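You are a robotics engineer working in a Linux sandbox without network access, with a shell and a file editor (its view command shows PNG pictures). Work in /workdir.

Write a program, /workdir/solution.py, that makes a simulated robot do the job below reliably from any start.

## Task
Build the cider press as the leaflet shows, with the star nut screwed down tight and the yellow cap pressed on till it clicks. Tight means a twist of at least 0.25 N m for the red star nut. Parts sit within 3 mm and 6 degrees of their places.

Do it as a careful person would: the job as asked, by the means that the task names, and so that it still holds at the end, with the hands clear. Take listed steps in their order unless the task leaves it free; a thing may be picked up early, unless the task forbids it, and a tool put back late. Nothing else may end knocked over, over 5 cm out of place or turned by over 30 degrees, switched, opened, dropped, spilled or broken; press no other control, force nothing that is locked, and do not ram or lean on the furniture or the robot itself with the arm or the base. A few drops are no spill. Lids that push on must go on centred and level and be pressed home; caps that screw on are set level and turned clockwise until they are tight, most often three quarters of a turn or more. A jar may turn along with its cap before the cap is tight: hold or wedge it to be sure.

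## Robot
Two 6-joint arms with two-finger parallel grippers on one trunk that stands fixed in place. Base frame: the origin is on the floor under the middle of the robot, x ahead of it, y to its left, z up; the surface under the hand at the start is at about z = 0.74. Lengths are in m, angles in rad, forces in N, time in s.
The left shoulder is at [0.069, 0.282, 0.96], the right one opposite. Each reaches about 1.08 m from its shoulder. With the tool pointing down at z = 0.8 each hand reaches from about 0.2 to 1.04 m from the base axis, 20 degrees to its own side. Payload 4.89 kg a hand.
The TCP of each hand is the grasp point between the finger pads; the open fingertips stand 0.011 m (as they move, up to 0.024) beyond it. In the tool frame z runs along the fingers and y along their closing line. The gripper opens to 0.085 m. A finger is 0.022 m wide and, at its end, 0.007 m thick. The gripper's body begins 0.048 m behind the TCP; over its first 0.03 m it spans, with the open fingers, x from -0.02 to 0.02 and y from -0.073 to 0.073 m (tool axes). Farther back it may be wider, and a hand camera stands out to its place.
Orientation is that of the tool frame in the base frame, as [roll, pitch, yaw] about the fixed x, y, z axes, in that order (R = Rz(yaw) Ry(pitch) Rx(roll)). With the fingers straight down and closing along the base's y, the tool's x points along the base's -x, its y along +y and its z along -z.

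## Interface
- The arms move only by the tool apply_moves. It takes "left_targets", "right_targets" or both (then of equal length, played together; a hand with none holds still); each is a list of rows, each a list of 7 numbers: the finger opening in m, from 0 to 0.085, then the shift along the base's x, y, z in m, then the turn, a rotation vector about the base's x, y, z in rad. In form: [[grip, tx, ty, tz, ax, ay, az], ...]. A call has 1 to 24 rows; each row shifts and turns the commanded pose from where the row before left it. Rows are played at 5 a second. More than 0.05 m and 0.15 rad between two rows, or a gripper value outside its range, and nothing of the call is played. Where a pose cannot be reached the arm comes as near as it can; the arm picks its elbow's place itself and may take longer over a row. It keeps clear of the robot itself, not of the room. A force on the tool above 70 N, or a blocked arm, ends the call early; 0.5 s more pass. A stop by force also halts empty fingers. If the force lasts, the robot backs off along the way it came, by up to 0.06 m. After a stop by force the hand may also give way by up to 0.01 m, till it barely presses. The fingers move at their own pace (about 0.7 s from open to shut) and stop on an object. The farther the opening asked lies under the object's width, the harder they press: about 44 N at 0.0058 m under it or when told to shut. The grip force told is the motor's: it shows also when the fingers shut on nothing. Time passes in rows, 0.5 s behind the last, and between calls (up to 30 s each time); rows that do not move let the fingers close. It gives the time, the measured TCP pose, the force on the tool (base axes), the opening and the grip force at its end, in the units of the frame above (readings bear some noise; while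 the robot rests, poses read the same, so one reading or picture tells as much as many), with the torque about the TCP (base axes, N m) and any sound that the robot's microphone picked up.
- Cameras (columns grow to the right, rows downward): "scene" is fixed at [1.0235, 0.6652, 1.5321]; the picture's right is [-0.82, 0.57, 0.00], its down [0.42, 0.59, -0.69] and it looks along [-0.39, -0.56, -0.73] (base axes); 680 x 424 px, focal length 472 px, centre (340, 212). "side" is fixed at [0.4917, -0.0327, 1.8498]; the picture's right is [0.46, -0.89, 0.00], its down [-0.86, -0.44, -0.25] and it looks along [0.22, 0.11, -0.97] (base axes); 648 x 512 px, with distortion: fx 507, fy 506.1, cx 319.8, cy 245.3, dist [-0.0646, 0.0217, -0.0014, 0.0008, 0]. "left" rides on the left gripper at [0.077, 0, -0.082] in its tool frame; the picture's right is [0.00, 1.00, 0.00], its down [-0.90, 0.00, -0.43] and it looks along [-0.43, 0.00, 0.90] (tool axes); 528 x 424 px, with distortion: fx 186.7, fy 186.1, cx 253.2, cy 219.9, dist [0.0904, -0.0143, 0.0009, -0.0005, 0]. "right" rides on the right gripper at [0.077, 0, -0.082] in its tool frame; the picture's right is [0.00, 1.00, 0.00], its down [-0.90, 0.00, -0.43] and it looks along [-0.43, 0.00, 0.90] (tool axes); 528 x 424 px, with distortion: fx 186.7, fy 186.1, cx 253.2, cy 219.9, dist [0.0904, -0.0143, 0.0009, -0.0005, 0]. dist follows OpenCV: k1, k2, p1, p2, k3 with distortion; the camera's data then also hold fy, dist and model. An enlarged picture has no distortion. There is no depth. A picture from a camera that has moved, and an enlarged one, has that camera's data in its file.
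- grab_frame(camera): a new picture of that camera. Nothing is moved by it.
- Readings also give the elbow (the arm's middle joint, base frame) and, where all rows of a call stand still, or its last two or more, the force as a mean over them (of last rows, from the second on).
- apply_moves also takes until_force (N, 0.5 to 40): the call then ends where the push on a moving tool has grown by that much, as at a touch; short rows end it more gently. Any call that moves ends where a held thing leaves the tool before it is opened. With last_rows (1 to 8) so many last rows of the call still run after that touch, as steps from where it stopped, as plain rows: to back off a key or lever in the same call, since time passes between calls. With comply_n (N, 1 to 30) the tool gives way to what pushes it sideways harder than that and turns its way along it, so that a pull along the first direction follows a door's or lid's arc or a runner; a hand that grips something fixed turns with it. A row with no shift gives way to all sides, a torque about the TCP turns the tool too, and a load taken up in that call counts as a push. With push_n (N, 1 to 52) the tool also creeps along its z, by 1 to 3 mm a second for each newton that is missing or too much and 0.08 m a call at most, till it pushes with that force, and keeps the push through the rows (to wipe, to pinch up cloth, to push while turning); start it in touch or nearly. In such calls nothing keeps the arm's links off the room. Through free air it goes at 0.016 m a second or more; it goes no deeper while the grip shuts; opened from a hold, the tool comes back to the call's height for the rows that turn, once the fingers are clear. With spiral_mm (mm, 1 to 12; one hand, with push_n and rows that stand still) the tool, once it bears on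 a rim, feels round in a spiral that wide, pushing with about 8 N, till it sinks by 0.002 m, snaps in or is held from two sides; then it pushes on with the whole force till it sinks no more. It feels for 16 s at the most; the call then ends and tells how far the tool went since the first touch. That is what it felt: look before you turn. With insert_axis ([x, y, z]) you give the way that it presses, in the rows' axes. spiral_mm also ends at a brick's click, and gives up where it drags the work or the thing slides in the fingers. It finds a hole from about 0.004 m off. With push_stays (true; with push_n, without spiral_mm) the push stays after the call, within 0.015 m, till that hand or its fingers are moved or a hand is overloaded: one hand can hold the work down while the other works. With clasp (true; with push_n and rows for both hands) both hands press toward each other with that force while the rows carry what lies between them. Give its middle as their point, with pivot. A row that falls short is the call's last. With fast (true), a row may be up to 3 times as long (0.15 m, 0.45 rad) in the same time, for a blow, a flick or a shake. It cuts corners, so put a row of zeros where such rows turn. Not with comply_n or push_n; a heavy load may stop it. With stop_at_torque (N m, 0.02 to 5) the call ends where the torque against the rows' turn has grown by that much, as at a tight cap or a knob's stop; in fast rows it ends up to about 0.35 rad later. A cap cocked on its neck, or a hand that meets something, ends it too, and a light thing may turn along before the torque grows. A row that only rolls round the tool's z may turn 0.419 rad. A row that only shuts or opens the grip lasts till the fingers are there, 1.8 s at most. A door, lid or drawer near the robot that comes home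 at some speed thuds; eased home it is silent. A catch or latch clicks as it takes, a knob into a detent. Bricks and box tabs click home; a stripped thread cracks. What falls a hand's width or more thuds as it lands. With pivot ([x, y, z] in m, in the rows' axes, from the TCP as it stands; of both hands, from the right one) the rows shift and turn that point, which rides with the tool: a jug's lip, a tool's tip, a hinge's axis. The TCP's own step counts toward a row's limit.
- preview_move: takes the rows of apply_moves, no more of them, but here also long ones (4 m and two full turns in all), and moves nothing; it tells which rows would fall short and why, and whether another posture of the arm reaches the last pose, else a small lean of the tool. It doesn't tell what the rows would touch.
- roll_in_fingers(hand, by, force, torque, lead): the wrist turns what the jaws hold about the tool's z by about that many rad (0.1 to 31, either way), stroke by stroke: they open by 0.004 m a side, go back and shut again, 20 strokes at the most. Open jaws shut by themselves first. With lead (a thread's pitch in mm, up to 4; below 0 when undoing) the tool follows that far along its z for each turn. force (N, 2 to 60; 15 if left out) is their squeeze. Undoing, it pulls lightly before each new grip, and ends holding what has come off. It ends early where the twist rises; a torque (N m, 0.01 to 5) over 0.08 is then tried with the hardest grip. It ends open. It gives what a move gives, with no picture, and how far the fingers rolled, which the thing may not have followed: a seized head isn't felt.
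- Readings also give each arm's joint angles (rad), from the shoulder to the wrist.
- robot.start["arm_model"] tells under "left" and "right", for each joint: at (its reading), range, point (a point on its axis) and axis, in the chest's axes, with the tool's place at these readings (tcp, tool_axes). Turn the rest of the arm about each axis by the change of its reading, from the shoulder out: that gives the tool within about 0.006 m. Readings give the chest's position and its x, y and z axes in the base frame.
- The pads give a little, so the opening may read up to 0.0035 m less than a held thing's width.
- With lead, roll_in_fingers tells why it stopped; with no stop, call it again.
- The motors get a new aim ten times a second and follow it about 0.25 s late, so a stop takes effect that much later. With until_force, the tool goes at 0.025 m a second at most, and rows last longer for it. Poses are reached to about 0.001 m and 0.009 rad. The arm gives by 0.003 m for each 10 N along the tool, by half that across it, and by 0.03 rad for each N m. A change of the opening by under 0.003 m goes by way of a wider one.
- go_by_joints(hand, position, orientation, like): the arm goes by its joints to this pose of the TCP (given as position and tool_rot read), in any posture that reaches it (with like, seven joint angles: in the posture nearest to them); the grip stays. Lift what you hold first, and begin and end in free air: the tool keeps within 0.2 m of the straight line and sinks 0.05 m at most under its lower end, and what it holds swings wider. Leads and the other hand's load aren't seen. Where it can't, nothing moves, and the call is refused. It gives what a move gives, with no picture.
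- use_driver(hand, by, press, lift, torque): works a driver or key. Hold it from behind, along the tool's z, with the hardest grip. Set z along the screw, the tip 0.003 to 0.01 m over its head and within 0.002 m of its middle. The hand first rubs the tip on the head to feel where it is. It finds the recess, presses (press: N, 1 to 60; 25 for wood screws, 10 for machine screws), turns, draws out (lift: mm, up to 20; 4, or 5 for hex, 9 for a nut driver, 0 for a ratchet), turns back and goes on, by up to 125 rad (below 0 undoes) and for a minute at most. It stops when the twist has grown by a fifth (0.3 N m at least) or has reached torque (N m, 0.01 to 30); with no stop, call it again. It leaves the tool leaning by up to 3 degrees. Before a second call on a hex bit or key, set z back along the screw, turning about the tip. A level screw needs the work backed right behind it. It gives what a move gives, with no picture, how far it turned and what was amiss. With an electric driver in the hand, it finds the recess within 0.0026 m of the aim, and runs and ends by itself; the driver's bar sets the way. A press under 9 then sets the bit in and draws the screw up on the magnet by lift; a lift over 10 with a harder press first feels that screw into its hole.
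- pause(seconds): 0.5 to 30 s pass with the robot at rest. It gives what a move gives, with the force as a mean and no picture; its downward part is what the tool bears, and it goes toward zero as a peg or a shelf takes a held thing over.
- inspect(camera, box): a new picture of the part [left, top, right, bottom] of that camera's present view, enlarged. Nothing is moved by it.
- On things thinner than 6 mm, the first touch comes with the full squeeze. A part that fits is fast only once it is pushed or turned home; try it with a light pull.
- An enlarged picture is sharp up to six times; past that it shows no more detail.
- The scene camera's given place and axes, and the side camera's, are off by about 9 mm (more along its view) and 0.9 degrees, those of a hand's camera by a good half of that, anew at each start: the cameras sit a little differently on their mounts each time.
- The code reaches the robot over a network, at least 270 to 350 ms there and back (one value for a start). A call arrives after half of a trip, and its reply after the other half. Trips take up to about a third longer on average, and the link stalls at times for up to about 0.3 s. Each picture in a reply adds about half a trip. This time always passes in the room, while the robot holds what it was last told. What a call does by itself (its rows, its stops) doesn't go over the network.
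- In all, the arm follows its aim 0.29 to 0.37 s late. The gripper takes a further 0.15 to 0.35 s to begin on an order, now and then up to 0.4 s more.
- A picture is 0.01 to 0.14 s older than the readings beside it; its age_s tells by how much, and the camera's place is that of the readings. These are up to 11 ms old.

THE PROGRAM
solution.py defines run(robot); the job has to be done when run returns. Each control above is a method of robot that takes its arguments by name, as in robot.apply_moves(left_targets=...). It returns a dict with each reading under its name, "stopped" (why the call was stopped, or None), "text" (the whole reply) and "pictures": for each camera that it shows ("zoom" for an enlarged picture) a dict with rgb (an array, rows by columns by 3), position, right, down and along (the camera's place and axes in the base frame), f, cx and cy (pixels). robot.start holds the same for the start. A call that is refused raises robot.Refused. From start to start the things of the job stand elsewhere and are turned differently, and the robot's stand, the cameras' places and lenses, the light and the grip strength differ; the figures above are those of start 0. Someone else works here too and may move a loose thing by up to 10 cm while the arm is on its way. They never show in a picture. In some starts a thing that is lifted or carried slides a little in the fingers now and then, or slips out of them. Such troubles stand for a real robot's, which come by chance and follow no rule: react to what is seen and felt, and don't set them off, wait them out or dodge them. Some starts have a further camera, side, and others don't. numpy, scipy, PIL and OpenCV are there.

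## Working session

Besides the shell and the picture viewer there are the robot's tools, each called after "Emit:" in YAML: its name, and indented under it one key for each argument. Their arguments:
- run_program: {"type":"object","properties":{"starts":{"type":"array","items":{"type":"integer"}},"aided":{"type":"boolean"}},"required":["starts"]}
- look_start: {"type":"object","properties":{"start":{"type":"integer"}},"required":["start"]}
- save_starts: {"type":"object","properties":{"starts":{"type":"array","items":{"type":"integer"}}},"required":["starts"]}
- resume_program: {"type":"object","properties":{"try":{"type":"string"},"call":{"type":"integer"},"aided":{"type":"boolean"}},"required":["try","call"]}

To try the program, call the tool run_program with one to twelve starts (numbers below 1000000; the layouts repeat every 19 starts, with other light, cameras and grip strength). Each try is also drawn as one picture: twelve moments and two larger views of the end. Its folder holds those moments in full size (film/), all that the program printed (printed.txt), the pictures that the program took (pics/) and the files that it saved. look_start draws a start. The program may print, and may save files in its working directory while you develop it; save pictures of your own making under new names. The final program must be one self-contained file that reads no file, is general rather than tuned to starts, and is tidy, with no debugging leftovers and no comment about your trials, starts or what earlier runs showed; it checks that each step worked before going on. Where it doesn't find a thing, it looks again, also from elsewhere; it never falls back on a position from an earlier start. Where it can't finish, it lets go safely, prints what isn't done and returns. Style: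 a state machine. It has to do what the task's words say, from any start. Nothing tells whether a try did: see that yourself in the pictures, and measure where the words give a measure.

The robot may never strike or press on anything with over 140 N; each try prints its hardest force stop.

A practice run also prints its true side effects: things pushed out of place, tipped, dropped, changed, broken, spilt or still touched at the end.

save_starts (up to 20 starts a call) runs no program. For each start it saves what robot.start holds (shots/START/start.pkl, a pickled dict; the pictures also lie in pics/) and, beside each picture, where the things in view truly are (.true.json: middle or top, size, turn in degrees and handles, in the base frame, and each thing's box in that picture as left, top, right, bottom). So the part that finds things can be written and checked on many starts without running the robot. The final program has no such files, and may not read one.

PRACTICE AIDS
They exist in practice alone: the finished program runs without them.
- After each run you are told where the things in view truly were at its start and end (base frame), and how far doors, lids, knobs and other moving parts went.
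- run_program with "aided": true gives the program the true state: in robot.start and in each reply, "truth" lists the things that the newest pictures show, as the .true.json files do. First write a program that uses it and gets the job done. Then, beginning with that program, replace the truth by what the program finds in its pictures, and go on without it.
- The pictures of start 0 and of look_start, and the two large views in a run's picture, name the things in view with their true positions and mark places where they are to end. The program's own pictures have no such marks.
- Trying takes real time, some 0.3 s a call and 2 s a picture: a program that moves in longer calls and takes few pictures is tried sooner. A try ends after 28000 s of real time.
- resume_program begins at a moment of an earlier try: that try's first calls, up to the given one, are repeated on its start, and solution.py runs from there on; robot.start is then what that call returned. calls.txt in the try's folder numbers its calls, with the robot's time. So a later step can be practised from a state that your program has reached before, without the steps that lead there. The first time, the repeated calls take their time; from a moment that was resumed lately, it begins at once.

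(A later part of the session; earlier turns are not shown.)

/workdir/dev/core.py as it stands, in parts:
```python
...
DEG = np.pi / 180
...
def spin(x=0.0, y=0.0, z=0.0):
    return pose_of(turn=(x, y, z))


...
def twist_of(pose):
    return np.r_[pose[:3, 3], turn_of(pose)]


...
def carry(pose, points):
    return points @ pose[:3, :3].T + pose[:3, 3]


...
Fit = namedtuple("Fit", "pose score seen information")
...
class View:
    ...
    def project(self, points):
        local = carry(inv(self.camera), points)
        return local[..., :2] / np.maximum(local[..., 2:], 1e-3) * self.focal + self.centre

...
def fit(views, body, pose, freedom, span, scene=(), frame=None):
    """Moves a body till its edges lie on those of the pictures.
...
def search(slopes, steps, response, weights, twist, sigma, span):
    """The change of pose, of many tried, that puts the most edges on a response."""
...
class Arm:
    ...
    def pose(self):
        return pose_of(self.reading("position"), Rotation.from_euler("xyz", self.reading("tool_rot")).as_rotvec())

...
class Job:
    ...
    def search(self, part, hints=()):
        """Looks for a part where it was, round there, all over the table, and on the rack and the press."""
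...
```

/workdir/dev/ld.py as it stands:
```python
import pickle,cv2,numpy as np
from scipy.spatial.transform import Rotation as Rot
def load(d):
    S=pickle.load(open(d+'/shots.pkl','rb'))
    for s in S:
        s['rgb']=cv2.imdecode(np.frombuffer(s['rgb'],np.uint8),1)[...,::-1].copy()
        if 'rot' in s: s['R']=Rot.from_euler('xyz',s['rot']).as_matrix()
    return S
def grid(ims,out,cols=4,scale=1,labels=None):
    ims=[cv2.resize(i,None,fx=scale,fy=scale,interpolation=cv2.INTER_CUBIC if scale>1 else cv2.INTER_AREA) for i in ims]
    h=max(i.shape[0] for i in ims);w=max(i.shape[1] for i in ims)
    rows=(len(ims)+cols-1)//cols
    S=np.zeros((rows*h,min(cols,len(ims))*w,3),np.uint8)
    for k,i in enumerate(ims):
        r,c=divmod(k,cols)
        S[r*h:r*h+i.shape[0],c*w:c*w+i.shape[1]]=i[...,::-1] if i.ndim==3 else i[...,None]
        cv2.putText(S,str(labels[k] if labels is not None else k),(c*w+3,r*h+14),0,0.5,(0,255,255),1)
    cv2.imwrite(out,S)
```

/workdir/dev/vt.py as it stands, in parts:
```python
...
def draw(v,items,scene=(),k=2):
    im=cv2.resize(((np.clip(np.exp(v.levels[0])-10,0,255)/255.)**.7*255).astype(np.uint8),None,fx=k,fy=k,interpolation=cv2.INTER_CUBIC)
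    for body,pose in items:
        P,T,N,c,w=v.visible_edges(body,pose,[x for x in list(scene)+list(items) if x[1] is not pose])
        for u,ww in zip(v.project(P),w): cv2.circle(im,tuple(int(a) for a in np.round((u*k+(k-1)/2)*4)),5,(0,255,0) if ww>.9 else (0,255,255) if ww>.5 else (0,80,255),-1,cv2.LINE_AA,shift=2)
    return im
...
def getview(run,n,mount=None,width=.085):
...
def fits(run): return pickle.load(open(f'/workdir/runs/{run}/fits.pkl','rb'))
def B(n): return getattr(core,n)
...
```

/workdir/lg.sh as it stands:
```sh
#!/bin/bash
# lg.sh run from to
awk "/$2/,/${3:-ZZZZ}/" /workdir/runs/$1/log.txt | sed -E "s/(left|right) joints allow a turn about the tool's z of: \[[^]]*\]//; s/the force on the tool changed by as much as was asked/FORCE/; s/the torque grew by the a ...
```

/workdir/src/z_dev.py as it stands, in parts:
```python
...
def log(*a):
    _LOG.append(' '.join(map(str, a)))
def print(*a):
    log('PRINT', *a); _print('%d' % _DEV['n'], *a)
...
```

View /workdir/s1.png

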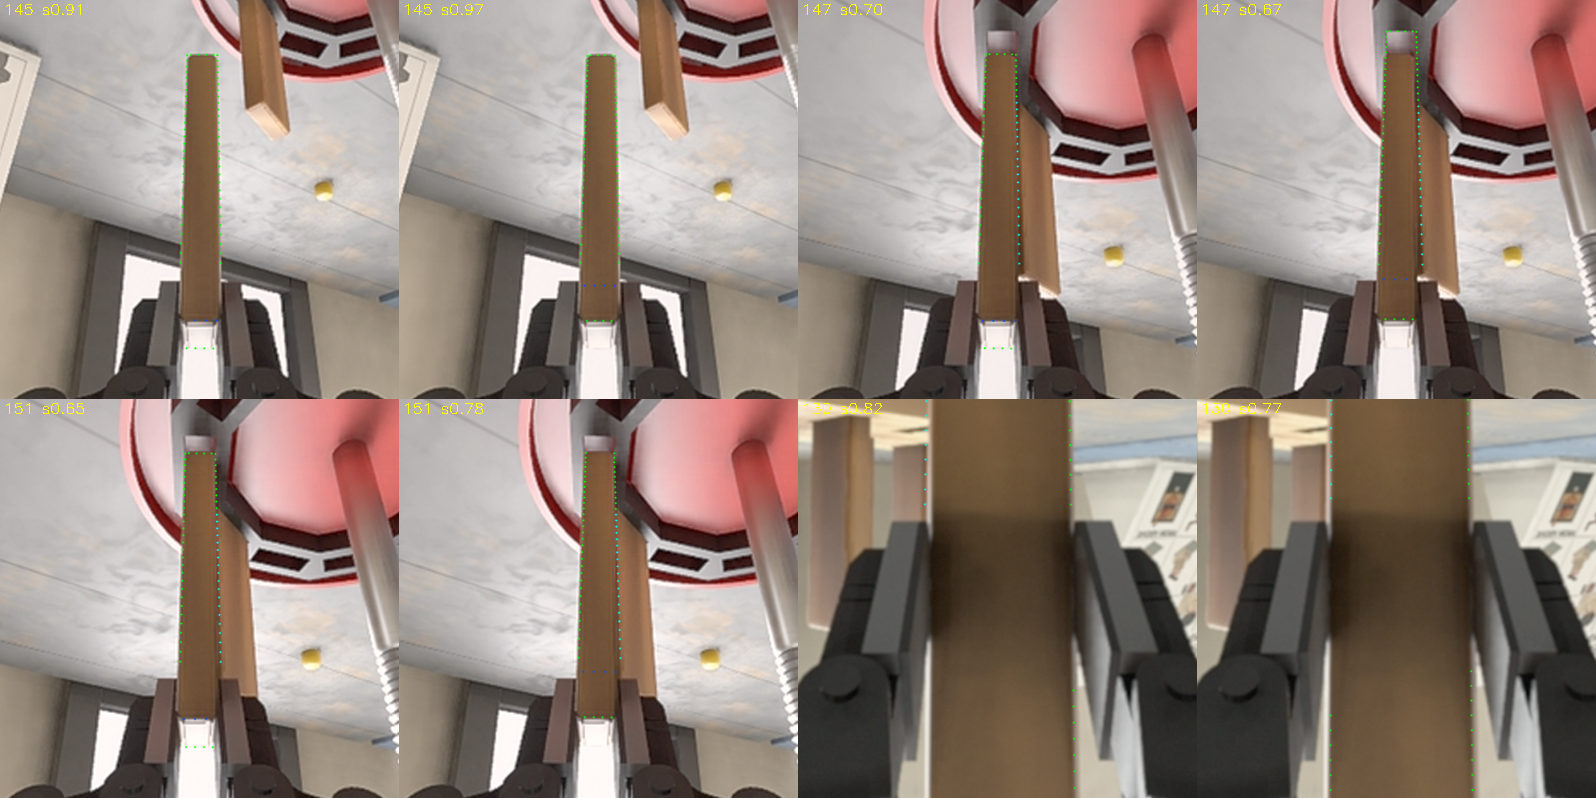

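```bash
cd /workdir/dev && cat > t24.py <<'E'
from vt import *
import glob,os
for d in sorted(glob.glob('/workdir/runs/*/fits.pkl')):
    run=d.split('/')[-2]
    try: F=fits(run)
    except Exception as e: continue
    F=[f for f in F if f.get('frame') is not None]
    n=0; out=[]
    for a,b in zip(F,F[1:]):
        if a['views'][0][0]==b['views'][0][0] and a['span']<b['span']:
            n+=1
            t=twist_of(inv(b['frame'])@b['pose']@inv(b['start'])@b['frame'])
            if b['score']>a['score']+.03 and (norm(t[:3])>.002 or norm(t[3:])>.03):
                g=b['frame'][:3,:3].T@[0,0,-1]
                out.append('   #%d %s firm %.2f slid %.2f d %s %s grav %s'%(a['views'][0][0],a['items'][0][0],a['score'],b['score'],np.round(t[[0,2]]*1e3,1),np.round(t[4]/DEG,1),np.round(g[[0,2]],1)))
    print(run,n); print('\n'.join(out[:14])) if out else None
E
python3 t24.py | cut -c1-120
```

```text
006_start0 10
   #40 STRAINER firm 0.73 slid 0.87 d [ 3.4 -4.7] -2.4 grav [-0.  1.]
   #145 STAVE firm 0.71 slid 0.77 d [-2.4  3.5] 2.4 grav [0.5 0.9]
006_start1 4
   #59 BLOCK firm 0.79 slid 0.82 d [ 1.9 -1.4] -0.5 grav [-0.  1.]
   #74 THRUST firm 0.77 slid 0.83 d [ 1.3 -1.7] -1.3 grav [-0.  1.]
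   #89 NUT firm 0.64 slid 0.69 d [ 1.6 -1.9] 2.2 grav [-0.  1.]
006_start16 0
006_start4 2
   #40 STRAINER firm 0.65 slid 0.74 d [ 2.3 -3.4] -2.7 grav [0. 1.]
006_start5 8
   #55 BLOCK firm 0.55 slid 0.87 d [1.2 4.6] -0.3 grav [-0.  1.]
   #158 CAP firm 0.37 slid 0.44 d [-4.9  4.4] -1.6 grav [0. 1.]
006_start6 0
007_start24 0
008_start20 31
   #40 STRAINER firm 0.76 slid 0.89 d [-1.  -0.1] 3.9 grav [-0.  1.]
   #195 STAVE firm 0.84 slid 0.88 d [1.2 2.4] -0.7 grav [0.5 0.9]
   #197 STAVE firm 0.76 slid 0.81 d [0.7 2.8] 0.3 grav [0.5 0.9]
   #201 STAVE firm 0.66 slid 0.72 d [-0.1  2.4] 3.1 grav [0.5 0.9]
   #216 STAVE firm 0.70 slid 0.74 d [-3.7  3.4] 2.7 grav [0.5 0.9]
   #294 THRUST firm 0.47 slid 0.55 d [-6.3 11.4] 17.3 grav [-0.  1.]
008_start32 35
   #56 FOOT firm 0.52 slid 0.82 d [0.9 3.2] 0.5 grav [0.6 0.8]
   #103 STAVE firm 0.71 slid 0.76 d [-1.9  2.5] 0.7 grav [0.5 0.9]
   #133 STAVE firm 0.66 slid 0.72 d [-1.9  4.6] 1.7 grav [0.5 0.9]
   #333 THRUST firm 0.52 slid 0.57 d [-6.4 13.5] 14.0 grav [-0.  1.]
008_start38 45
   #40 STRAINER firm 0.63 slid 0.82 d [13.8 -6.4] -0.3 grav [0. 1.]
   #87 STAVE firm 0.73 slid 0.77 d [-2.5  3.6] 2.5 grav [0.5 0.9]
   #102 STAVE firm 0.65 slid 0.73 d [-4.4  4.2] 4.2 grav [0.5 0.9]
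   #115 STAVE firm 0.85 slid 0.91 d [-3.7  8. ] 4.4 grav [0.5 0.9]
   #117 STAVE firm 0.77 slid 0.80 d [-3.4  0.6] 4.8 grav [0.5 0.9]
   #132 STAVE firm 0.72 slid 0.78 d [-4.2  3.7] 4.8 grav [0.5 0.9]
   #225 HOOP firm 0.29 slid 0.48 d [ 0.  -4.5] -0.8 grav [0. 1.]
   #227 HOOP firm 0.41 slid 0.53 d [-0.4 -4.2] -0.8 grav [0. 1.]
   #240 PLATE firm 0.57 slid 0.82 d [ 1.8 -6. ] 0.2 grav [0.4 0.9]
   #247 PLATE firm 0.73 slid 0.82 d [ 0.8 -0.1] 3.9 grav [0.4 0.9]
   #268 PLATE firm 0.71 slid 0.79 d [-0.1  0.5] 3.8 grav [0.5 0.8]
   #275 PLATE firm 0.36 slid 0.79 d [0.4 0. ] 4.3 grav [0.6 0.8]
   #309 THRUST firm 0.50 slid 0.87 d [ 2.1 -5.5] -2.1 grav [0.3 1. ]
   #323 THRUST firm 0.53 slid 0.84 d [ 0.4 -0. ] 4.8 grav [0.2 1. ]
008_start54 33
   #41 STRAINER firm 0.84 slid 0.87 d [-0.3 -0.6] 2.0 grav [-0.  1.]
   #76 STAVE firm 0.69 slid 0.91 d [-1.2  8.8] 2.4 grav [0.7 0.7]
   #78 STAVE firm 0.73 slid 0.76 d [3.2 2.8] 3.1 grav [0.7 0.7]
   #92 STAVE firm 0.87 slid 0.93 d [-2.3 13.2] 1.0 grav [0.6 0.8]
   #94 STAVE firm 0.63 slid 0.67 d [-1.8  2.9] 2.5 grav [0.6 0.8]
   #119 STAVE firm 0.61 slid 0.64 d [ 3.7 -3.8] 2.4 grav [0.5 0.9]
   #147 STAVE firm 0.88 slid 0.91 d [-6.9  9.4] -1.9 grav [0.5 0.9]
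   #208 STAVE firm 0.71 slid 0.80 d [-6.2  3.2] 6.0 grav [0.5 0.9]
   #228 STAVE firm 0.79 slid 0.87 d [-6.2 10.3] 6.3 grav [0.5 0.9]
   #234 STAVE firm 0.73 slid 0.78 d [ 2.1 -2.5] 1.7 grav [0.5 0.9]
   #255 HOOP firm 0.40 slid 0.47 d [ 0.7 -2.8] 5.7 grav [-0.  1.]
   #300 THRUST firm 0.73 slid 0.82 d [-0.2 -0.2] -3.0 grav [0. 1.]
   #313 NUT firm 0.63 slid 0.67 d [ 1.4 -2. ] 1.2 grav [-0.  1.]
010_start38 0
011_start20 31
   #41 STRAINER firm 0.79 slid 0.89 d [-1.6  0.7] 4.0 grav [0. 1.]
   #72 STAVE firm 0.58 slid 0.65 d [-4.2  3.5] 3.4 grav [0.5 0.9]
   #117 STAVE firm 0.72 slid 0.78 d [-5.1  4.4] 5.0 grav [0.5 0.9]
011_start38 25
   #224 STAVE firm 0.71 slid 0.77 d [-3.2  3.6] 2.8 grav [0.5 0.9]
   #264 STAVE firm 0.78 slid 0.82 d [-4.7  0.4] 4.4 grav [0.5 0.9]
   #277 STAVE firm 0.88 slid 0.92 d [-1.9  1.5] 2.5 grav [0.5 0.9]
   #354 STAVE firm 0.52 slid 0.56 d [ 2.7 -2.7] 2.2 grav [0.5 0.9]
   #356 STAVE firm 0.88 slid 0.92 d [4.3 7. ] 1.3 grav [0.5 0.9]
013_start38 7
   #92 THRUST firm 0.86 slid 0.90 d [-0.8  1.5] -2.3 grav [0.3 1. ]
015_start14 7
   #251 CAP firm 0.83 slid 0.91 d [-2.   3.1] -0.2 grav [-0.  1.]
015_start7 7
   #101 NUT firm 0.56 slid 0.65 d [-0.4  2.8] -0.8 grav [0. 1.]
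016_start16 3
   #55 STRAINER firm 0.77 slid 0.86 d [-1.3  1.3] 3.8 grav [0. 1.]
016_start3 16
   #40 STRAINER firm 0.73 slid 0.79 d [-2.1  2.5] 3.7 grav [-0.  1.]
   #277 STAVE firm 0.80 slid 0.84 d [-1.8  0.9] 1.9 grav [0.5 0.9]
017_start16 25
   #61 STAVE firm 0.71 slid 0.82 d [0.7 4.6] -0.7 grav [0.7 0.7]
   #63 STAVE firm 0.64 slid 0.72 d [-2.8  7.7] 4.2 grav [0.7 0.7]
   #79 STAVE firm 0.72 slid 0.80 d [-3.   3.4] 2.6 grav [0.5 0.9]
   #180 STAVE firm 0.90 slid 0.93 d [-3.   4.7] 4.0 grav [0.5 0.9]
   #213 STAVE firm 0.68 slid 0.73 d [-2.8  3.7] 3.5 grav [0.5 0.9]
   #241 STAVE firm 0.72 slid 0.78 d [-3.7  7.7] 3.7 grav [0.5 0.9]
017_start3 31
   #83 STAVE firm 0.71 slid 0.80 d [-1.8  4.6] 1.1 grav [-0.5  0.9]
   #145 STAVE firm 0.91 slid 0.97 d [ 1. 12.] -2.5 grav [0.6 0.8]
   #151 STAVE firm 0.65 slid 0.78 d [8.7 4.7] -6.6 grav [0.6 0.8]
   #254 STAVE firm 0.03 slid 0.90 d [15.4 -3.6] 23.3 grav [-0.  1.]
   #395 STAVE firm 0.91 slid 0.94 d [-2.6  4.8] 2.2 grav [0.6 0.8]
   #468 STAVE firm 0.86 slid 0.91 d [-2.3  4.3] -2.5 grav [0.8 0.7]
017_start5 36
   #58 STAVE firm 0.52 slid 0.61 d [-6.   7.2] -1.6 grav [0.5 0.9]
   #137 STAVE firm 0.68 slid 0.88 d [-2.9  3.7] 0.9 grav [-0.5  0.9]
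   #139 STAVE firm 0.77 slid 0.80 d [-2.8  3.3] 0.6 grav [-0.5  0.9]
   #183 STAVE firm 0.66 slid 0.88 d [-5.4  8.3] 4.8 grav [0.5 0.9]
   #227 STAVE firm 0.64 slid 0.83 d [-0.  10.4] 1.1 grav [0.8 0.6]
   #328 STAVE firm 0.91 slid 0.96 d [-0.7 12.5] -0.1 grav [0.6 0.8]
   #330 STAVE firm 0.60 slid 0.70 d [-4.1  5.4] 4.5 grav [0.6 0.8]
   #371 STAVE firm 0.55 slid 0.62 d [-1.7  8.7] 3.5 grav [0.5 0.9]
   #375 STAVE firm 0.64 slid 0.73 d [1.9 1.4] 1.3 grav [0.5 0.9]
   #430 STAVE firm 0.69 slid 0.89 d [-9.   8.3] -3.3 grav [0.5 0.9]
   #432 STAVE firm 0.56 slid 0.79 d [-5.3 -2.2] 13.2 grav [0.5 0.9]
   #439 STAVE firm 0.50 slid 0.67 d [-5.9 -0.4] 10.6 grav [0.4 0.9]
   #461 STAVE firm 0.67 slid 0.75 d [2.9 1.6] -1.2 grav [0.7 0.7]
   #537 STAVE firm 0.37 slid 0.42 d [3.8 6.8] 10.7 grav [0.5 0.9]
017_start6 40
   #98 STAVE firm 0.80 slid 0.84 d [-0.8  1.4] -2.2 grav [0.8 0.6]
   #140 STAVE firm 0.51 slid 0.75 d [-2.1  3.9] 0.4 grav [-0.6  0.8]
   #184 STAVE firm 0.81 slid 0.93 d [-0.4  4.6] -0.3 grav [0.6 0.8]
   #240 STAVE firm 0.29 slid 0.77 d [-3.3  7.5] -23.5 grav [0.9 0.5]
   #252 STAVE firm 0.53 slid 0.89 d [0.9 0.1] 4.5 grav [-0.6  0.8]
   #292 STAVE firm 0.72 slid 0.76 d [-1.7  1.8] 0.7 grav [-0.5  0.9]
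   #538 STAVE firm 0.71 slid 0.75 d [-3.   1.6] 0.3 grav [-0.5  0.9]
```

```bash
cd /workdir/dev && cat > t25.py <<'E'
from vt import *
import glob,os,re,sys
def cases():
    for d in sorted(glob.glob('/workdir/runs/*/fits.pkl')):
        run=d.split('/')[-2]
        if run<'008': continue
        L=open(f'/workdir/runs/{run}/log.txt').read()
        F=[f for f in fits(run) if f.get('frame') is not None]
        for a,b in zip(F,F[1:]):
            if a['views'][0][0]==b['views'][0][0] and a['span']<b['span']:
                n=a['views'][0][0]; name=a['items'][0][0]
                m=re.search(r'#%d fit %s .*truth-fit \[([^]]*)\] yaw \S+ tilt (\S+)'%(n,name),L)
                tr=None if not m else (carry(a['pose'],B(name).middle)+np.array(m.group(1).split(),float)/1e3, float(m.group(2)))
                yield run,n,name,a,tr
out=[]
for run,n,name,a,tr in cases():
    v=getview(run,*a['views'][0]); body=B(name); sc=[(B(b),p) for b,p in a['scene']]; pads=a['frame']
    up=pads[2,:3]; fr=pads@spin(y=np.arctan2(-up[0],-up[2]))
    firm=fit([v],body,a['start'],(0.0006,0.0004,0.0004,0.006,0.008,0.006),.002,sc,pads)
    old=fit([v],body,a['start'],(0.004,0.0004,0.004,0.008,0.08,0.008),.012,sc,pads)
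    new=fit([v],body,a['start'],(0.0012,0.0004,0.0035,0.008,0.07,0.008),.01,sc,fr)
    out.append(dict(run=run,n=n,name=name,tr=tr,start=a['start'],fr=fr,firm=tuple(firm),old=tuple(old),new=tuple(new)))
pickle.dump(out,open('rev.pkl','wb')); print(len(out),sum(o['tr'] is not None for o in out))
E
time python3 t25.py && cat > t26.py <<'E'
from vt import *
R=pickle.load(open('rev.pkl','rb'))
for o in R:
    firm,old,new=(Fit(*o[k]) for k in('firm','old','new')); body=B(o['name'])
    I=lambda f:(f.information[0,0]+f.information[2,2])/1e6
    t=twist_of(inv(o['fr'])@new.pose@inv(o['start'])@o['fr'])
    e=[norm(carry(f.pose,body.middle)-o['tr'][0])*1e3 for f in(firm,old,new)] if o['tr'] else [0,0,0]
    big=norm(t[:3])>.002 or abs(t[4])>.03
    if e[0]>2.8 or (big and (new.score>firm.score+.07 or I(new)>1.6*I(firm))):
        print(o['run'][:3],o['run'][9:],o['n'],o['name'][:5],'s %.2f %.2f %.2f'%(firm.score,old.score,new.score),'I %.0f %.0f'%(I(firm),I(new)),'d %.1f %.1f %.1f'%(t[0]*1e3,t[2]*1e3,t[4]/DEG),'err %.1f %.1f %.1f'%tuple(e) if o['tr'] else '')
E
python3 t26.py
```

```text
372 344
008 20 40 STRAI s 0.76 0.89 0.89 I 296 489 d -0.9 -0.3 3.8 
008 20 106 STAVE s 0.71 0.64 0.71 I 30 29 d -0.2 0.0 0.3 err 2.9 3.0 2.9
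008 20 195 STAVE s 0.84 0.88 0.88 I 24 43 d -0.1 2.7 -0.7 err 4.6 2.4 2.4
008 20 197 STAVE s 0.76 0.82 0.81 I 7 48 d -0.3 2.6 0.3 err 3.8 1.4 1.5
008 20 201 STAVE s 0.66 0.72 0.72 I 5 40 d -0.4 1.8 2.6 err 4.6 3.5 4.0
008 32 56 FOOT s 0.52 0.82 0.81 I 369 560 d -1.1 3.1 0.5 err 4.2 2.8 2.8
008 32 58 FOOT s 0.76 0.75 0.75 I 709 715 d 0.3 -0.2 -0.0 err 2.8 2.9 2.9
008 32 86 STAVE s 0.93 0.90 0.91 I 50 47 d -1.8 1.0 0.7 err 3.0 5.0 2.1
008 32 101 STAVE s 0.91 0.90 0.91 I 67 63 d -1.1 0.7 0.5 err 3.7 3.7 3.4
008 32 118 STAVE s 0.70 0.70 0.70 I 33 38 d -0.1 -0.0 0.8 err 3.1 2.8 3.1
008 32 131 STAVE s 0.90 0.93 0.92 I 24 43 d -1.5 2.3 0.5 err 3.8 5.2 2.3
008 32 133 STAVE s 0.65 0.72 0.67 I 28 28 d -0.6 1.3 0.2 err 3.4 2.7 2.8
008 32 180 STAVE s 0.64 0.59 0.60 I 32 54 d -0.3 1.1 3.4 err 2.2 1.2 1.5
008 32 184 STAVE s 0.63 0.58 0.57 I 32 51 d -0.3 1.0 3.8 err 2.7 1.3 1.9
008 32 228 STAVE s 0.89 0.89 0.89 I 39 45 d 1.0 1.0 1.1 err 2.9 2.8 2.7
008 32 230 STAVE s 0.81 0.83 0.82 I 36 38 d -0.2 0.1 -0.2 err 3.0 3.3 3.1
008 38 40 STRAI s 0.63 0.82 0.92 I 143 463 d 1.1 -4.7 4.1 
008 38 85 STAVE s 0.89 0.82 0.92 I 33 36 d -0.0 1.9 -0.0 err 3.0 5.2 2.7
008 38 163 STAVE s 0.61 0.64 0.62 I 50 53 d -0.6 0.4 0.3 err 2.9 3.4 2.8
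008 38 191 STAVE s 0.89 0.87 0.89 I 40 50 d -0.9 0.2 1.6 err 3.1 4.2 3.5
008 38 206 STAVE s 0.81 0.81 0.81 I 28 40 d 0.4 1.1 1.2 err 3.9 3.6 3.9
008 38 208 STAVE s 0.79 0.75 0.80 I 57 64 d -0.5 -0.6 1.2 err 4.1 11.6 3.6
008 38 225 HOOP s 0.39 0.73 0.71 I 76 161 d -0.7 -3.4 -1.2 err 7.0 4.6 4.2
008 38 227 HOOP s 0.66 0.68 0.68 I 144 208 d -0.8 -3.5 -1.3 err 7.5 4.9 4.7
008 38 240 PLATE s 0.57 0.82 0.82 I 125 333 d 3.8 -4.7 0.3 err 5.0 1.3 1.2
008 38 247 PLATE s 0.73 0.82 0.82 I 202 320 d 0.7 0.3 3.9 err 1.0 0.8 0.8
008 38 268 PLATE s 0.71 0.79 0.79 I 177 257 d -0.3 0.4 3.8 err 1.3 1.4 1.4
008 38 275 PLATE s 0.36 0.78 0.78 I 65 243 d 0.3 0.3 4.3 err 1.6 1.4 1.4
008 38 309 THRUS s 0.50 0.87 0.84 I 207 360 d 2.1 -3.4 -2.8 err 6.1 1.4 2.9
008 38 323 THRUS s 0.53 0.84 0.84 I 235 383 d 0.2 0.2 4.7 err 1.5 0.9 0.9
008 38 341 THRUS s 0.20 0.60 0.58 I 69 271 d 1.6 -1.1 14.2 err 1.7 4.9 2.0
008 38 354 NUT s 0.56 0.67 0.66 I 259 322 d 2.5 -7.4 -0.3 
008 54 76 STAVE s 0.69 0.91 0.90 I 31 67 d -1.7 5.4 -1.3 err 0.9 7.5 5.7
008 54 78 STAVE s 0.73 0.76 0.76 I 11 34 d 0.1 4.2 3.3 err 0.6 4.7 4.6
008 54 94 STAVE s 0.63 0.67 0.66 I 31 41 d -1.0 0.7 1.4 err 2.9 1.4 2.3
008 54 210 STAVE s 0.66 0.62 0.62 I 25 24 d -0.2 -1.5 5.7 err 4.1 3.3 2.5
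008 54 217 STAVE s 0.46 0.47 0.46 I 17 15 d -0.0 -0.2 1.7 err 3.7 3.3 3.1
008 54 228 STAVE s 0.79 0.87 0.83 I 20 38 d -1.9 1.5 2.2 err 3.0 9.8 3.3
008 54 230 STAVE s 0.70 0.72 0.71 I 54 64 d -0.3 0.2 1.1 err 3.1 14.8 3.1
008 54 234 STAVE s 0.73 0.78 0.78 I 48 57 d 0.4 -0.2 1.3 err 3.0 2.0 1.9
008 54 300 THRUS s 0.73 0.82 0.82 I 322 380 d -0.2 -0.2 -3.0 err 1.1 1.1 1.1
011 20 41 STRAI s 0.79 0.89 0.89 I 412 554 d -1.4 0.4 3.8 
011 20 277 THRUS s 0.51 0.54 0.53 I 258 310 d 1.0 1.5 -0.6 err 3.3 11.1 2.2
011 38 354 STAVE s 0.52 0.56 0.55 I 20 46 d 0.9 8.4 1.1 err 1.7 3.4 8.4
011 38 356 STAVE s 0.88 0.92 0.92 I 21 39 d 0.1 8.3 1.3 err 1.4 7.5 7.5
015 7 101 NUT s 0.56 0.65 0.65 I 278 263 d -0.4 2.7 -0.7 
016 16 55 STRAI s 0.77 0.86 0.85 I 317 374 d -1.0 0.8 3.6 
017 16 61 STAVE s 0.71 0.82 0.83 I 45 49 d -0.6 3.8 -2.1 err 1.5 5.6 4.9
017 3 83 STAVE s 0.71 0.80 0.80 I 52 230 d 0.7 5.1 1.2 err 1.5 3.7 3.9
017 3 85 STAVE s 0.83 0.83 0.83 I 150 164 d 0.2 -0.8 -0.3 err 3.7 3.1 3.1
017 3 254 STAVE s 0.03 0.90 0.47 I 2 39 d 1.6 3.8 21.0 err 24.5 3.0 18.9
017 5 65 STAVE s 0.51 0.53 0.52 I 26 31 d -0.1 -0.7 6.4 err 11.6 4.0 6.9
017 5 137 STAVE s 0.68 0.88 0.89 I 114 206 d -0.5 -1.5 0.9 err 3.1 1.6 5.1
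017 5 139 STAVE s 0.77 0.80 0.80 I 90 194 d -0.7 3.8 0.6 err 3.1 1.6 1.3
017 5 183 STAVE s 0.66 0.88 0.85 I 45 38 d -1.7 3.4 0.4 err 2.0 6.8 2.8
017 5 227 STAVE s 0.64 0.83 0.79 I 44 49 d -1.2 5.8 -3.1 err 1.8 9.0 4.9
017 5 369 STAVE s 0.85 0.85 0.87 I 3 35 d -1.4 4.2 1.1 err 4.2 6.9 2.7
017 5 371 STAVE s 0.55 0.62 0.65 I 3 18 d -1.4 1.8 2.9 err 4.2 6.1 2.2
017 5 375 STAVE s 0.64 0.73 0.73 I 2 38 d 0.4 2.4 1.6 err 3.0 1.0 1.0
017 5 430 STAVE s 0.69 0.89 0.83 I 56 24 d -2.1 0.6 -8.8 err 2.4 15.9 10.1
017 5 432 STAVE s 0.56 0.79 0.72 I 35 47 d -0.2 -4.3 10.5 err 15.7 8.2 7.0
017 5 439 STAVE s 0.50 0.67 0.59 I 40 49 d 0.0 -3.2 7.1 err 13.5 9.4 7.2
017 5 443 STAVE s 0.57 0.60 0.58 I 25 32 d -0.4 -0.4 1.7 err 9.8 11.2 9.1
017 5 447 STAVE s 0.56 0.58 0.59 I 24 28 d -0.2 1.2 -1.7 err 10.8 11.8 12.2
017 5 451 STAVE s 0.61 0.61 0.61 I 26 32 d -0.0 -0.4 0.7 err 11.8 11.4 11.3
017 5 455 STAVE s 0.68 0.64 0.69 I 31 33 d 0.3 -2.2 5.3 err 11.4 5.5 7.4
017 5 461 STAVE s 0.67 0.75 0.75 I 55 98 d 0.5 3.0 -0.9 err 12.3 12.8 13.1
017 5 537 STAVE s 0.37 0.42 0.53 I 14 36 d -0.1 9.8 -1.6 err 2.1 9.4 11.0
017 6 140 STAVE s 0.51 0.75 0.75 I 39 92 d 0.5 4.3 -0.3 err 1.3 5.2 5.1
017 6 184 STAVE s 0.81 0.93 0.92 I 190 269 d -1.3 3.3 -1.0 err 0.9 4.5 3.4
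017 6 240 STAVE s 0.29 0.77 0.75 I 45 169 d -3.3 2.1 -25.7 err 18.4 3.9 0.8
017 6 254 STAVE s 0.96 0.96 0.96 I 193 192 d 0.1 -0.2 0.3 err 3.0 3.2 3.2
017 6 258 STAVE s 0.97 0.97 0.97 I 190 191 d 0.0 -0.3 0.1 err 2.9 3.0 3.0
017 6 262 STAVE s 0.96 0.98 0.96 I 199 193 d 0.0 -0.3 0.1 err 3.8 3.9 3.9
017 6 266 STAVE s 0.96 0.98 0.96 I 192 188 d 0.0 0.1 0.0 err 3.9 3.9 3.9
017 6 270 STAVE s 0.97 0.97 0.97 I 200 198 d 0.0 0.1 -0.1 err 3.6 3.6 3.6
017 6 274 STAVE s 0.97 0.97 0.97 I 166 167 d -0.0 0.1 0.0 err 3.5 3.5 3.5
017 6 280 STAVE s 0.98 0.95 0.95 I 171 225 d -0.4 2.2 -0.1 err 3.3 3.3 3.3
017 6 292 STAVE s 0.72 0.76 0.75 I 93 169 d -0.1 5.1 0.5 err 0.6 2.2 4.7
real	2m51.771s
user	4m16.798s
sys	0m1.763s
```

```bash
cd /workdir && for r in 3 16 5 6; do echo "--- $r"; awk '/== put_down/{p=1;print substr($0,1,26);next} /^== /{if(p==1){p=0}} p&&/ fit |height/{print} /PRINT stave: it is not where/{print "   NOTWHERE"}' runs/017_start$r/log.txt | sed -E 's/ +/ /g; s/fit STAVE //; s/\[[0-9. -]* y[-0-9.]* (l[0-9.]*)\]/\1/; s/truth-fit/t/; s/yaw \S+ //; s/-0\.0\b/0/g' | tr '\n' ' ' | sed 's/== put_down stave/\n/g' | sed -E 's/ #[0-9]+ s/ s/g; s/d\([^|]*\| \S+ (\S+) \S+\)/r\1/g; s/off \([^|]*\|/(/' | cut -c1-190; done
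```

```text
--- 3

 #127 t3  s0.82 n56 l0.6 r0.2 t [-1.2 -0.2 -0.8] tilt 1  s0.77 n63 l2.7 r2.7 t [-6.8 -6. 0.9] tilt 1  height 1.0 ( 0.2 -0.1 0.5) 
 #175 t5  s0.58 n8 l0.2 r0.0 t [-2.3 -1.2 -0.6] tilt 1  s0.57 n10 l0.1 r-0.2 t [-5.1 -2.8 0.2] tilt 1  height 0.8 ( 0.2 -0.5 0.2)  NOTWHERE 
 #252 t8  s0.03 n68 l89.5 r0.0 t [-21.3 7.9 -9.3] tilt 113  s0.90 n73 l112.8 r23.3 t [-2.3 1.2 1.6] tilt 113  height -0.3 ( 0.4 0.1 0.3) 
 #272 t8  s0.84 n60 l0.4 r0.5 t [-0.7 -0. -1.7] tilt 0  s0.85 n60 l1.2 r1.3 t [-0.8 -0.1 -1.9] tilt 0  height 1.7 ( -0.2 0.1 -0.1) 
 #341 t1  s0.85 n70 l1.1 r-0.2 t [0.2 1. 0.3] tilt 1  s0.86 n71 l1.1 r-0.3 t [0.3 0.5 1.4] tilt 1  height -1.1 ( 0 0.2 0.2) 
 #466 t1  s0.86 n28 l0.6 r0.0 t [-1.3 0.1 -1.2] tilt 179  s0.91 n31 l2.3 r-2.5 t [-4.7 0.1 0.3] tilt 179  height 0 ( 0.0 -0.5 -0.1)  NOTWHERE  NOTWHERE 
--- 16

 #280 t8  s0.92 n84 l90.0 r0.1 t [-0.6 0.4 1.1] tilt 90  s0.92 n84 l89.9 r0.1 t [-0.6 0.4 1.1] tilt 90  height 0 ( 0.1 -0.1 0.3) 
 #301 t8  s0.82 n68 l1.1 r0.2 t [-1.1 0.1 1.4] tilt 179  s0.84 n68 l1.3 r0.3 t [-1. 0.1 1.5] tilt 179  height -1.9 ( 0.1 0.0 0)  NOTWHERE 
 #349 t1  s0.90 n68 l0.1 r-0.2 t [-2.6 -0.2 -0.5] tilt 0  s0.90 n68 l0.2 r-0.5 t [-2.6 -0.3 -0.5] tilt 0  height 0.1 ( -0.1 -0.3 -0.2) 
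--- 5

 #120 t3  s0.72 n70 l0.3 r0.0 t [-0.7 0.1 -1.4] tilt 0  s0.72 n70 l3.2 r3.1 t [-1.8 -0.8 -1.9] tilt 0  height 2.0 ( 0.2 0.0 0.2) 
 #224 t6  s0.64 n59 l0.4 r0.1 t [ 0.2 -0.5 -1.7] tilt 1  s0.83 n61 l1.1 r1.1 t [-4.5 -6.4 4.3] tilt 1  height -4.2 ( 0.1 0 -0.2)  NOTWHERE 
 #413 t1  s0.91 n72 l0.5 r-0.5 t [-0.1 -0.4 1.4] tilt 179  s0.91 n72 l0.6 r-0.6 t [ 0.1 -0.5 1.7] tilt 179  height -1.4 ( -0.1 0.1 -0.1) 
 #459 t1  s0.67 n64 l0.8 r0.5 t [-6.9 -9.8 -2.6] tilt 164  s0.75 n63 l1.3 r-1.2 t [ -7.4 -10.4 -1.2] tilt 164  height 2.8 ( 0.2 -0.2 0.1)  NOTWHERE 
 #510 t1  s0.85 n68 l178.7 r-0.2 t [-0.8 -0.1 0.1] tilt 2  s0.88 n70 l178.5 r-0.4 t [-0. -0.6 2.4] tilt 2  height -2.8 ( 0.2 0.3 0) 
--- 6

 #95 t29  s0.80 n40 l0.4 r-0.3 t [-0.5 -1.6 -0.5] tilt 180  s0.84 n40 l2.2 r-2.2 t [-0.5 -2.4 -0.2] tilt 180  height 0.6 ( 0.1 0.1 -0.2)  NOTWHERE 
 #121 t3  s0.87 n70 l0.9 r-0.7 t [ 0.4 -0.8 -0.3] tilt 180  s0.90 n70 l2.6 r-2.4 t [ 0. -0.3 0.1] tilt 180  height 0.0 ( 0.2 -0.1 -0.2) 
 #181 t5  s0.81 n79 l1.0 r0.5 t [-0.6 -0.4 -0.6] tilt 1  s0.93 n80 l1.1 r-0.3 t [ 0.8 -3.3 2.9] tilt 1  height -2.7 ( 0 0 0.1) 
 #237 t7  s0.29 n69 l179.3 r-0.1 t [-10.8 14.3 4.1] tilt 26  s0.77 n83 l156.5 r-23.5 t [ 1.3 -3.7 -0.5] tilt 26  height -0.8 ( 0.1 -0.1 0.0) 
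 #278 t8  s0.98 n37 l0.1 r0 t [ 2.6 2. -0.6] tilt 5  s0.95 n31 l0.1 r-0.1 t [2.4 1.8 1.4] tilt 5  height 1.0 ( 0 0.1 -0.2) 
 #364 t1  s0.91 n72 l179.3 r0.1 t [-0.3 0.7 1.4] tilt 179  s0.91 n72 l179.2 r0.0 t [-0.2 0.8 1.6] tilt 179  height -1.4 ( -0.3 0 0.1)  NOTWHERE 
 #388 t1  s0.85 n71 l0.2 r0.2 t [-0.2 -0.3 1.2] tilt 0  s0.86 n71 l0.2 r0.2 t [-0.1 -0.2 1.5] tilt 0  height -2.0 ( 0.2 0.3 -0.2) 
 #463 t1  s0.85 n70 l179.9 r0.1 t [ 0.2 -0.4 1.6] tilt 0  s0.86 n70 l179.9 r0.1 t [ 0.4 -0.2 2.3] tilt 0  height -2.2 ( -0.1 0.2 -0.1) 
```

```bash
cd /workdir && ./lg.sh 017_start16 '== pick stave  #294' '== recover stave  #312' | cut -c1-190 | sed -E 's/ T\[[^]]*\]//' | sed -n '3,4p;11,40p'; ./lg.sh 017_start6 '== put_down stave  #364' '== recover stave  #373' | cut -c1-190| sed -E 's/ T\[[^]]*\]//' | tail -n +6
```

```text
 plan detour 
 left tilt -58 w29 early 0
 #301 t886 l n4 g0 sum(0 0 30.0 | 0 0 0) -> [638.8 82.5 796.3] y160.9 w29.3 gf30 F[-0.6 0.5 -0.4] 
== put_down stave #301 t886 cpu406
 #302 t891 l n17 g0 sum(-139.1 105.2 36.3 | -43.9 53.7 58.4) -> [500.7 187.9 833.6] y-131.1 w29.3 gf30 F[-0.8 -0.1 -0.9] 
 #303 t895 l n16 g0 sum(125.0 -79.7 -28.7 | -22.8 28.2 29.9) -> [624.5 107.7 803.8] y-79.5 w29.3 gf29 F[-0.9 -0.5 -0.9] 
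 #304 fit STAVE s0.82 n68 [628.2 86.5 764.6 y-80.3 l1.1] d(-0.5 -0.7 -0.1 | -0.7 0.2 -0.4) truth-fit [-1.1 0.1 1.4] yaw 98.0 tilt 179
 #304 fit STAVE s0.84 n68 [628.0 86.5 764.5 y-80.5 l1.3] d(-0.5 -0.5 0 | -1.0 0.3 -0.5) truth-fit [-1. 0.1 1.5] yaw 98.0 tilt 179
 #305 t898 l n2 g0 sum(-0.6 -0.2 -16.4 | 0.5 -1.2 0.5) -> [622.9 107.2 786.9] y-80.9 w29.3 gf30 F[ 0.3 -0.2 -0.7] 
 #306 t900 l n12 g0 sum(0 0 -24.0 | 0 0 0) {'until_force': 4} -> [625.5 108.3 777.5] y-80.9 w29.3 gf30 F[0.1 0.2 0.5] row 8 : FORCE 
 height -1.9 off (1.6 0.8 -1.9 | 0.1 0 0)
 #307 t902 l n1 g43 sum(0 0 0 | 0 0 0) -> [625. 109.1 777.7] y-80.9 w42.9 gf0 F[-0.1 0.5 0. ] 
 #308 t904 l n5 g43 sum(0 0 50.0 | 0 0 0) -> [624.4 108.8 827.3] y-80.9 w42.9 gf0 F[ 0.1 -0.1 -0.1] 
== pick stave #308 t904 cpu407
 plan stave 
 right tilt 30 w11 early 0
 #309 t912 l n20 g43 sum(-224.4 571.2 332.7 | 72.5 -12.9 -50.7) -> [ 400. 679.7 1159.9] y-151.5 w42.9 gf0 F[0.5 0.3 0.2] heard: thud
 #310 t917 r n15 g21 sum(300.4 293.8 -124.7 | -10.6 -11.7 22.0) -> [ 699.5 -387.7 1034.2] y173.4 w20.7 gf0 F[ 0.8 0.2 -0.3] 
 #311 t922 r n15 g21 sum(-76.9 473.9 -143.0 | 6.8 -14.8 19.2) -> [623.5 88.9 892.2] y-169.8 w20.7 gf0 F[-0.5 0.4 0.2] 
 #312 fit STAVE s0.02 n100 [630.0 87.4 740.0 y-80.0 l0.0] d(0 -0.1 0 | 0 0 0) truth-fit [ 13. 67.6 -45. ] yaw 34.0 tilt 90
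PRINT stave: it is not where it was
== recover stave #312 t922 cpu411
 #368 t1083 l n2 g0 sum(-0.4 -2.1 -16.5 | -0.7 -0.3 -0.2) -> [444.9 544.1 785.2] y-141.4 w29.2 gf29 F[-0.3 -0.4 0. ] 
 #369 t1085 l n12 g0 sum(0 0 -24.0 | 0 0 0) {'until_force': 4} -> [446.8 543. 776.7] y-141.3 w29.2 gf29 F[0.2 0.5 0.6] row 7 : FORCE 
 height -1.4 off (1.1 -0.6 -1.4 | -0.3 0 0.1)
 #370 t1087 l n1 g43 sum(0 0 0 | 0 0 0) -> [446.8 543. 776.7] y-141.3 w42.7 gf0 F[-0.4 -0.3 -0.2] 
 #371 t1089 l n5 g43 sum(0 0 50.0 | 0 0 0) -> [445.3 542.1 827.9] y-141.3 w42.7 gf0 F[0.5 0.2 0.2] 
== pick stave #371 t1089 cpu360
 plan stave 
 left tilt -36 w11 early 0
 #372 t1096 l n23 g21 sum(-12.8 -17.1 63.9 | 6.1 -27.6 -87.5) -> [433.2 525.1 890.5] y130.2 w28.9 gf28 F[ 0.5 -0.4 -0.1] 
 #373 fit STAVE s0.17 n28 [427.6 531.2 740.0 y-139.3 l0.0] d(-2.2 3.0 0 | 0 0 0.6) truth-fit [ 7.4 -7.2 38. ] yaw -50.0 tilt 158
PRINT stave: it is not where it was
== recover stave #373 t1096 cpu361
```

```bash
cd /workdir/dev && python3 - <<'E'
from vt import *
ims=[];lab=[]
for run,n in (('017_start6',252),('017_start6',140),('017_start5',183),('017_start5',430)):
    fs=[f for f in fits(run) if f['views'][0][0]==n and f['frame'] is not None]
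    for f in fs:
        v=getview(run,*f['views'][0])
        im=draw(v,[(B(b),f['pose']@p) for b,p in f['items']],[(B(b),p) for b,p in f['scene']],k=3)
        body=B(f['items'][0][0]); px=v.project(carry(fs[0]['pose'],body.hull))*3
        c=np.clip((px.min(0)+px.max(0))/2,350,v.size*3-350).astype(int)
        ims.append(im[c[1]-350:c[1]+350,c[0]-350:c[0]+350]); lab.append('%d s%.2f'%(n,f['score']))
grid(ims,'/workdir/s1.png',4,.57,lab)
E
cd .. && ./lg.sh 017_start6 '== pick stave  #243' '#258 ' | cut -c1-190| sed -E 's/ T\[[^]]*\]//' | grep -v "PAN\|FOOT"
```

```text
(no output)
```

View /workdir/s1.png

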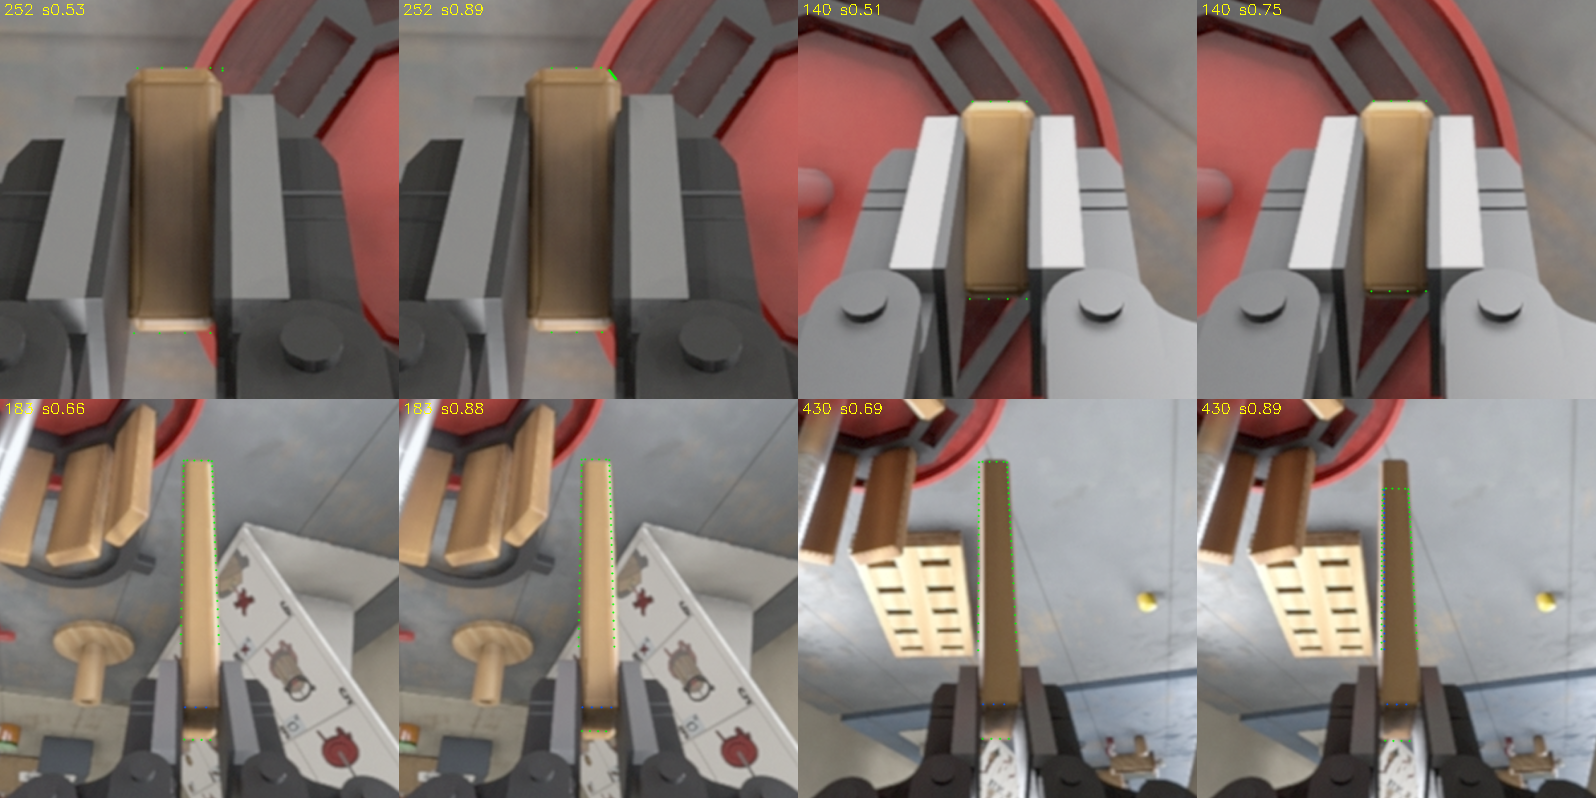

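```bash
cd /workdir && sed -n '/#243 t/,/#258 fit/p' runs/017_start6/log.txt | sed -E 's/ T\[[^]]*\]//; s/ +/ /g' | cut -c1-175 | grep -v "PAN\|FOOT"
```

```text
 #243 t744 apply l n1 g43 sum(0.0 0.0 0.0 | 0.0 0.0 0.0) -> [440.4 508.3 843.1] y-59.9 w42.7 gf0 F[ 0.4 -0.1 -0.1] 
 #244 t746 apply l n5 g43 sum(0.0 0.0 50.0 | 0.0 -0.0 0.0) -> [439.8 508.8 892.7] y-59.9 w42.7 gf0 F[-0.6 -0.2 0.6] 
== pick stave #244 t746 cpu251
 plan stave 
 left tilt -36 w11 early 0.0
 #245 t752 apply l n23 g21 sum(-4.0 25.0 -0.9 | -85.9 25.3 -63.7) -> [437.1 533. 892.6] y-150.0 w21.1 gf0 F[-0.4 -0.6 -0.1] 
 #246 fit STAVE s0.69 n106 [430.0 527.6 739.9 y-59.6 l0.0] d(1.3 -2.1 -0.1 | 0.0 0.0 0.4) truth-fit [-1. -0.6 0.1] yaw 121.0 tilt 0
 #247 t754 apply l n1 g21 sum(0.0 -1.3 -18.9 | 0.2 0.0 0.3) -> [436.3 532.5 872.8] y-150.0 w21.1 gf0 F[ 0.6 0. -0.2] 
 #248 t756 apply l n1 g21 sum(0.0 0.0 -27.0 | 0.0 0.0 0.0) {'until_force': 8} -> [437.4 532.2 846. ] y-150.0 w21.1 gf0 F[-0.7 0.2 0.2] 
 #249 t758 apply l n1 g0 sum(0.0 0.0 0.0 | 0.0 0.0 0.0) -> [437.4 532.2 846.1] y-150.0 w10.8 gf29 F[-0.2 -0.5 0.7] 
 #250 t760 apply l n4 g0 sum(0.0 0.0 30.0 | -0.0 0.0 0.0) -> [436.1 532.5 876.5] y-150.0 w10.8 gf29 F[ 0.1 0.4 -0.4] 
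== place stave #250 t760 cpu252
 #251 t766 apply l n23 g0 sum(-60.1 -423.2 126.3 | 0.4 0.1 -28.6) -> [ 376.2 109.1 1001. ] y-178.3 w10.8 gf29 F[-0.4 0.7 -0.1] 
 #252 fit STAVE s0.53 n10 [366.8 109.1 894.9 y-88.4 l0.3] d(0.3 -0.1 0.2 | 0.0 -0.0 -0.0) truth-fit [-1. 0.1 0.1] yaw 92.0 tilt 0
 #252 fit STAVE s0.89 n26 [359.1 108.4 895.5 y-88.2 l4.8] d(0.9 -0.9 0.1 | -0.1 4.5 -0.4) truth-fit [ 2.8 0.8 -0.3] yaw 92.0 tilt 0
 #253 t769 apply l n6 g0 sum(-0.7 21.6 -81.6 | -0.3 -4.7 -0.4) -> [375.4 131. 921.1] y-179.0 w10.8 gf29 F[-0.9 -0.3 -0.3] 
 #254 fit STAVE s0.96 n38 [367.4 130.3 814.5 y-88.6 l0.3] d(0.1 0.1 0.0 | -0.1 0.1 -0.1) truth-fit [ 2.8 0.9 -0.5] yaw 91.0 tilt 5
 #254 fit STAVE s0.96 n41 [367.1 130.0 814.7 y-88.6 l0.1] d(0.2 0.0 -0.1 | -0.0 0.3 0.0) truth-fit [ 3. 1.1 -0.7] yaw 91.0 tilt 5
 #255 t772 apply l n2 g0 sum(0.8 -1.0 -11.0 | -0.2 0.3 0.2) -> [377. 130.9 909.8] y-178.6 w10.8 gf29 F[-0.6 -0.7 0.2] 
 #256 t774 apply l n13 g0 sum(-0.7 -0.8 -63.7 | 0.0 0.0 0.0) {'until_force': 6} -> [376.1 128.8 907.1] y-178.6 w10.8 gf28 F[-1.2 0.3 0.9] row 6 : FORCE 
 height 16.0 off (-0.6 -1.2 16.0 | -0.0 0.3 0.3)
 #257 t775 apply l n2 g0 sum(0.1 1.2 6.0 | 0.0 -0.3 -0.3) -> [376.6 130.3 912.7] y-178.9 w10.8 gf28 F[ 0.5 0.7 -0.5] 
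 #258 fit STAVE s0.97 n41 [368.3 129.5 806.1 y-88.5 l0.2] d(0.0 0.1 -0.0 | -0.0 0.1 -0.0) truth-fit [ 2.8 0.6 -0.1] yaw 91.0 tilt 5
```

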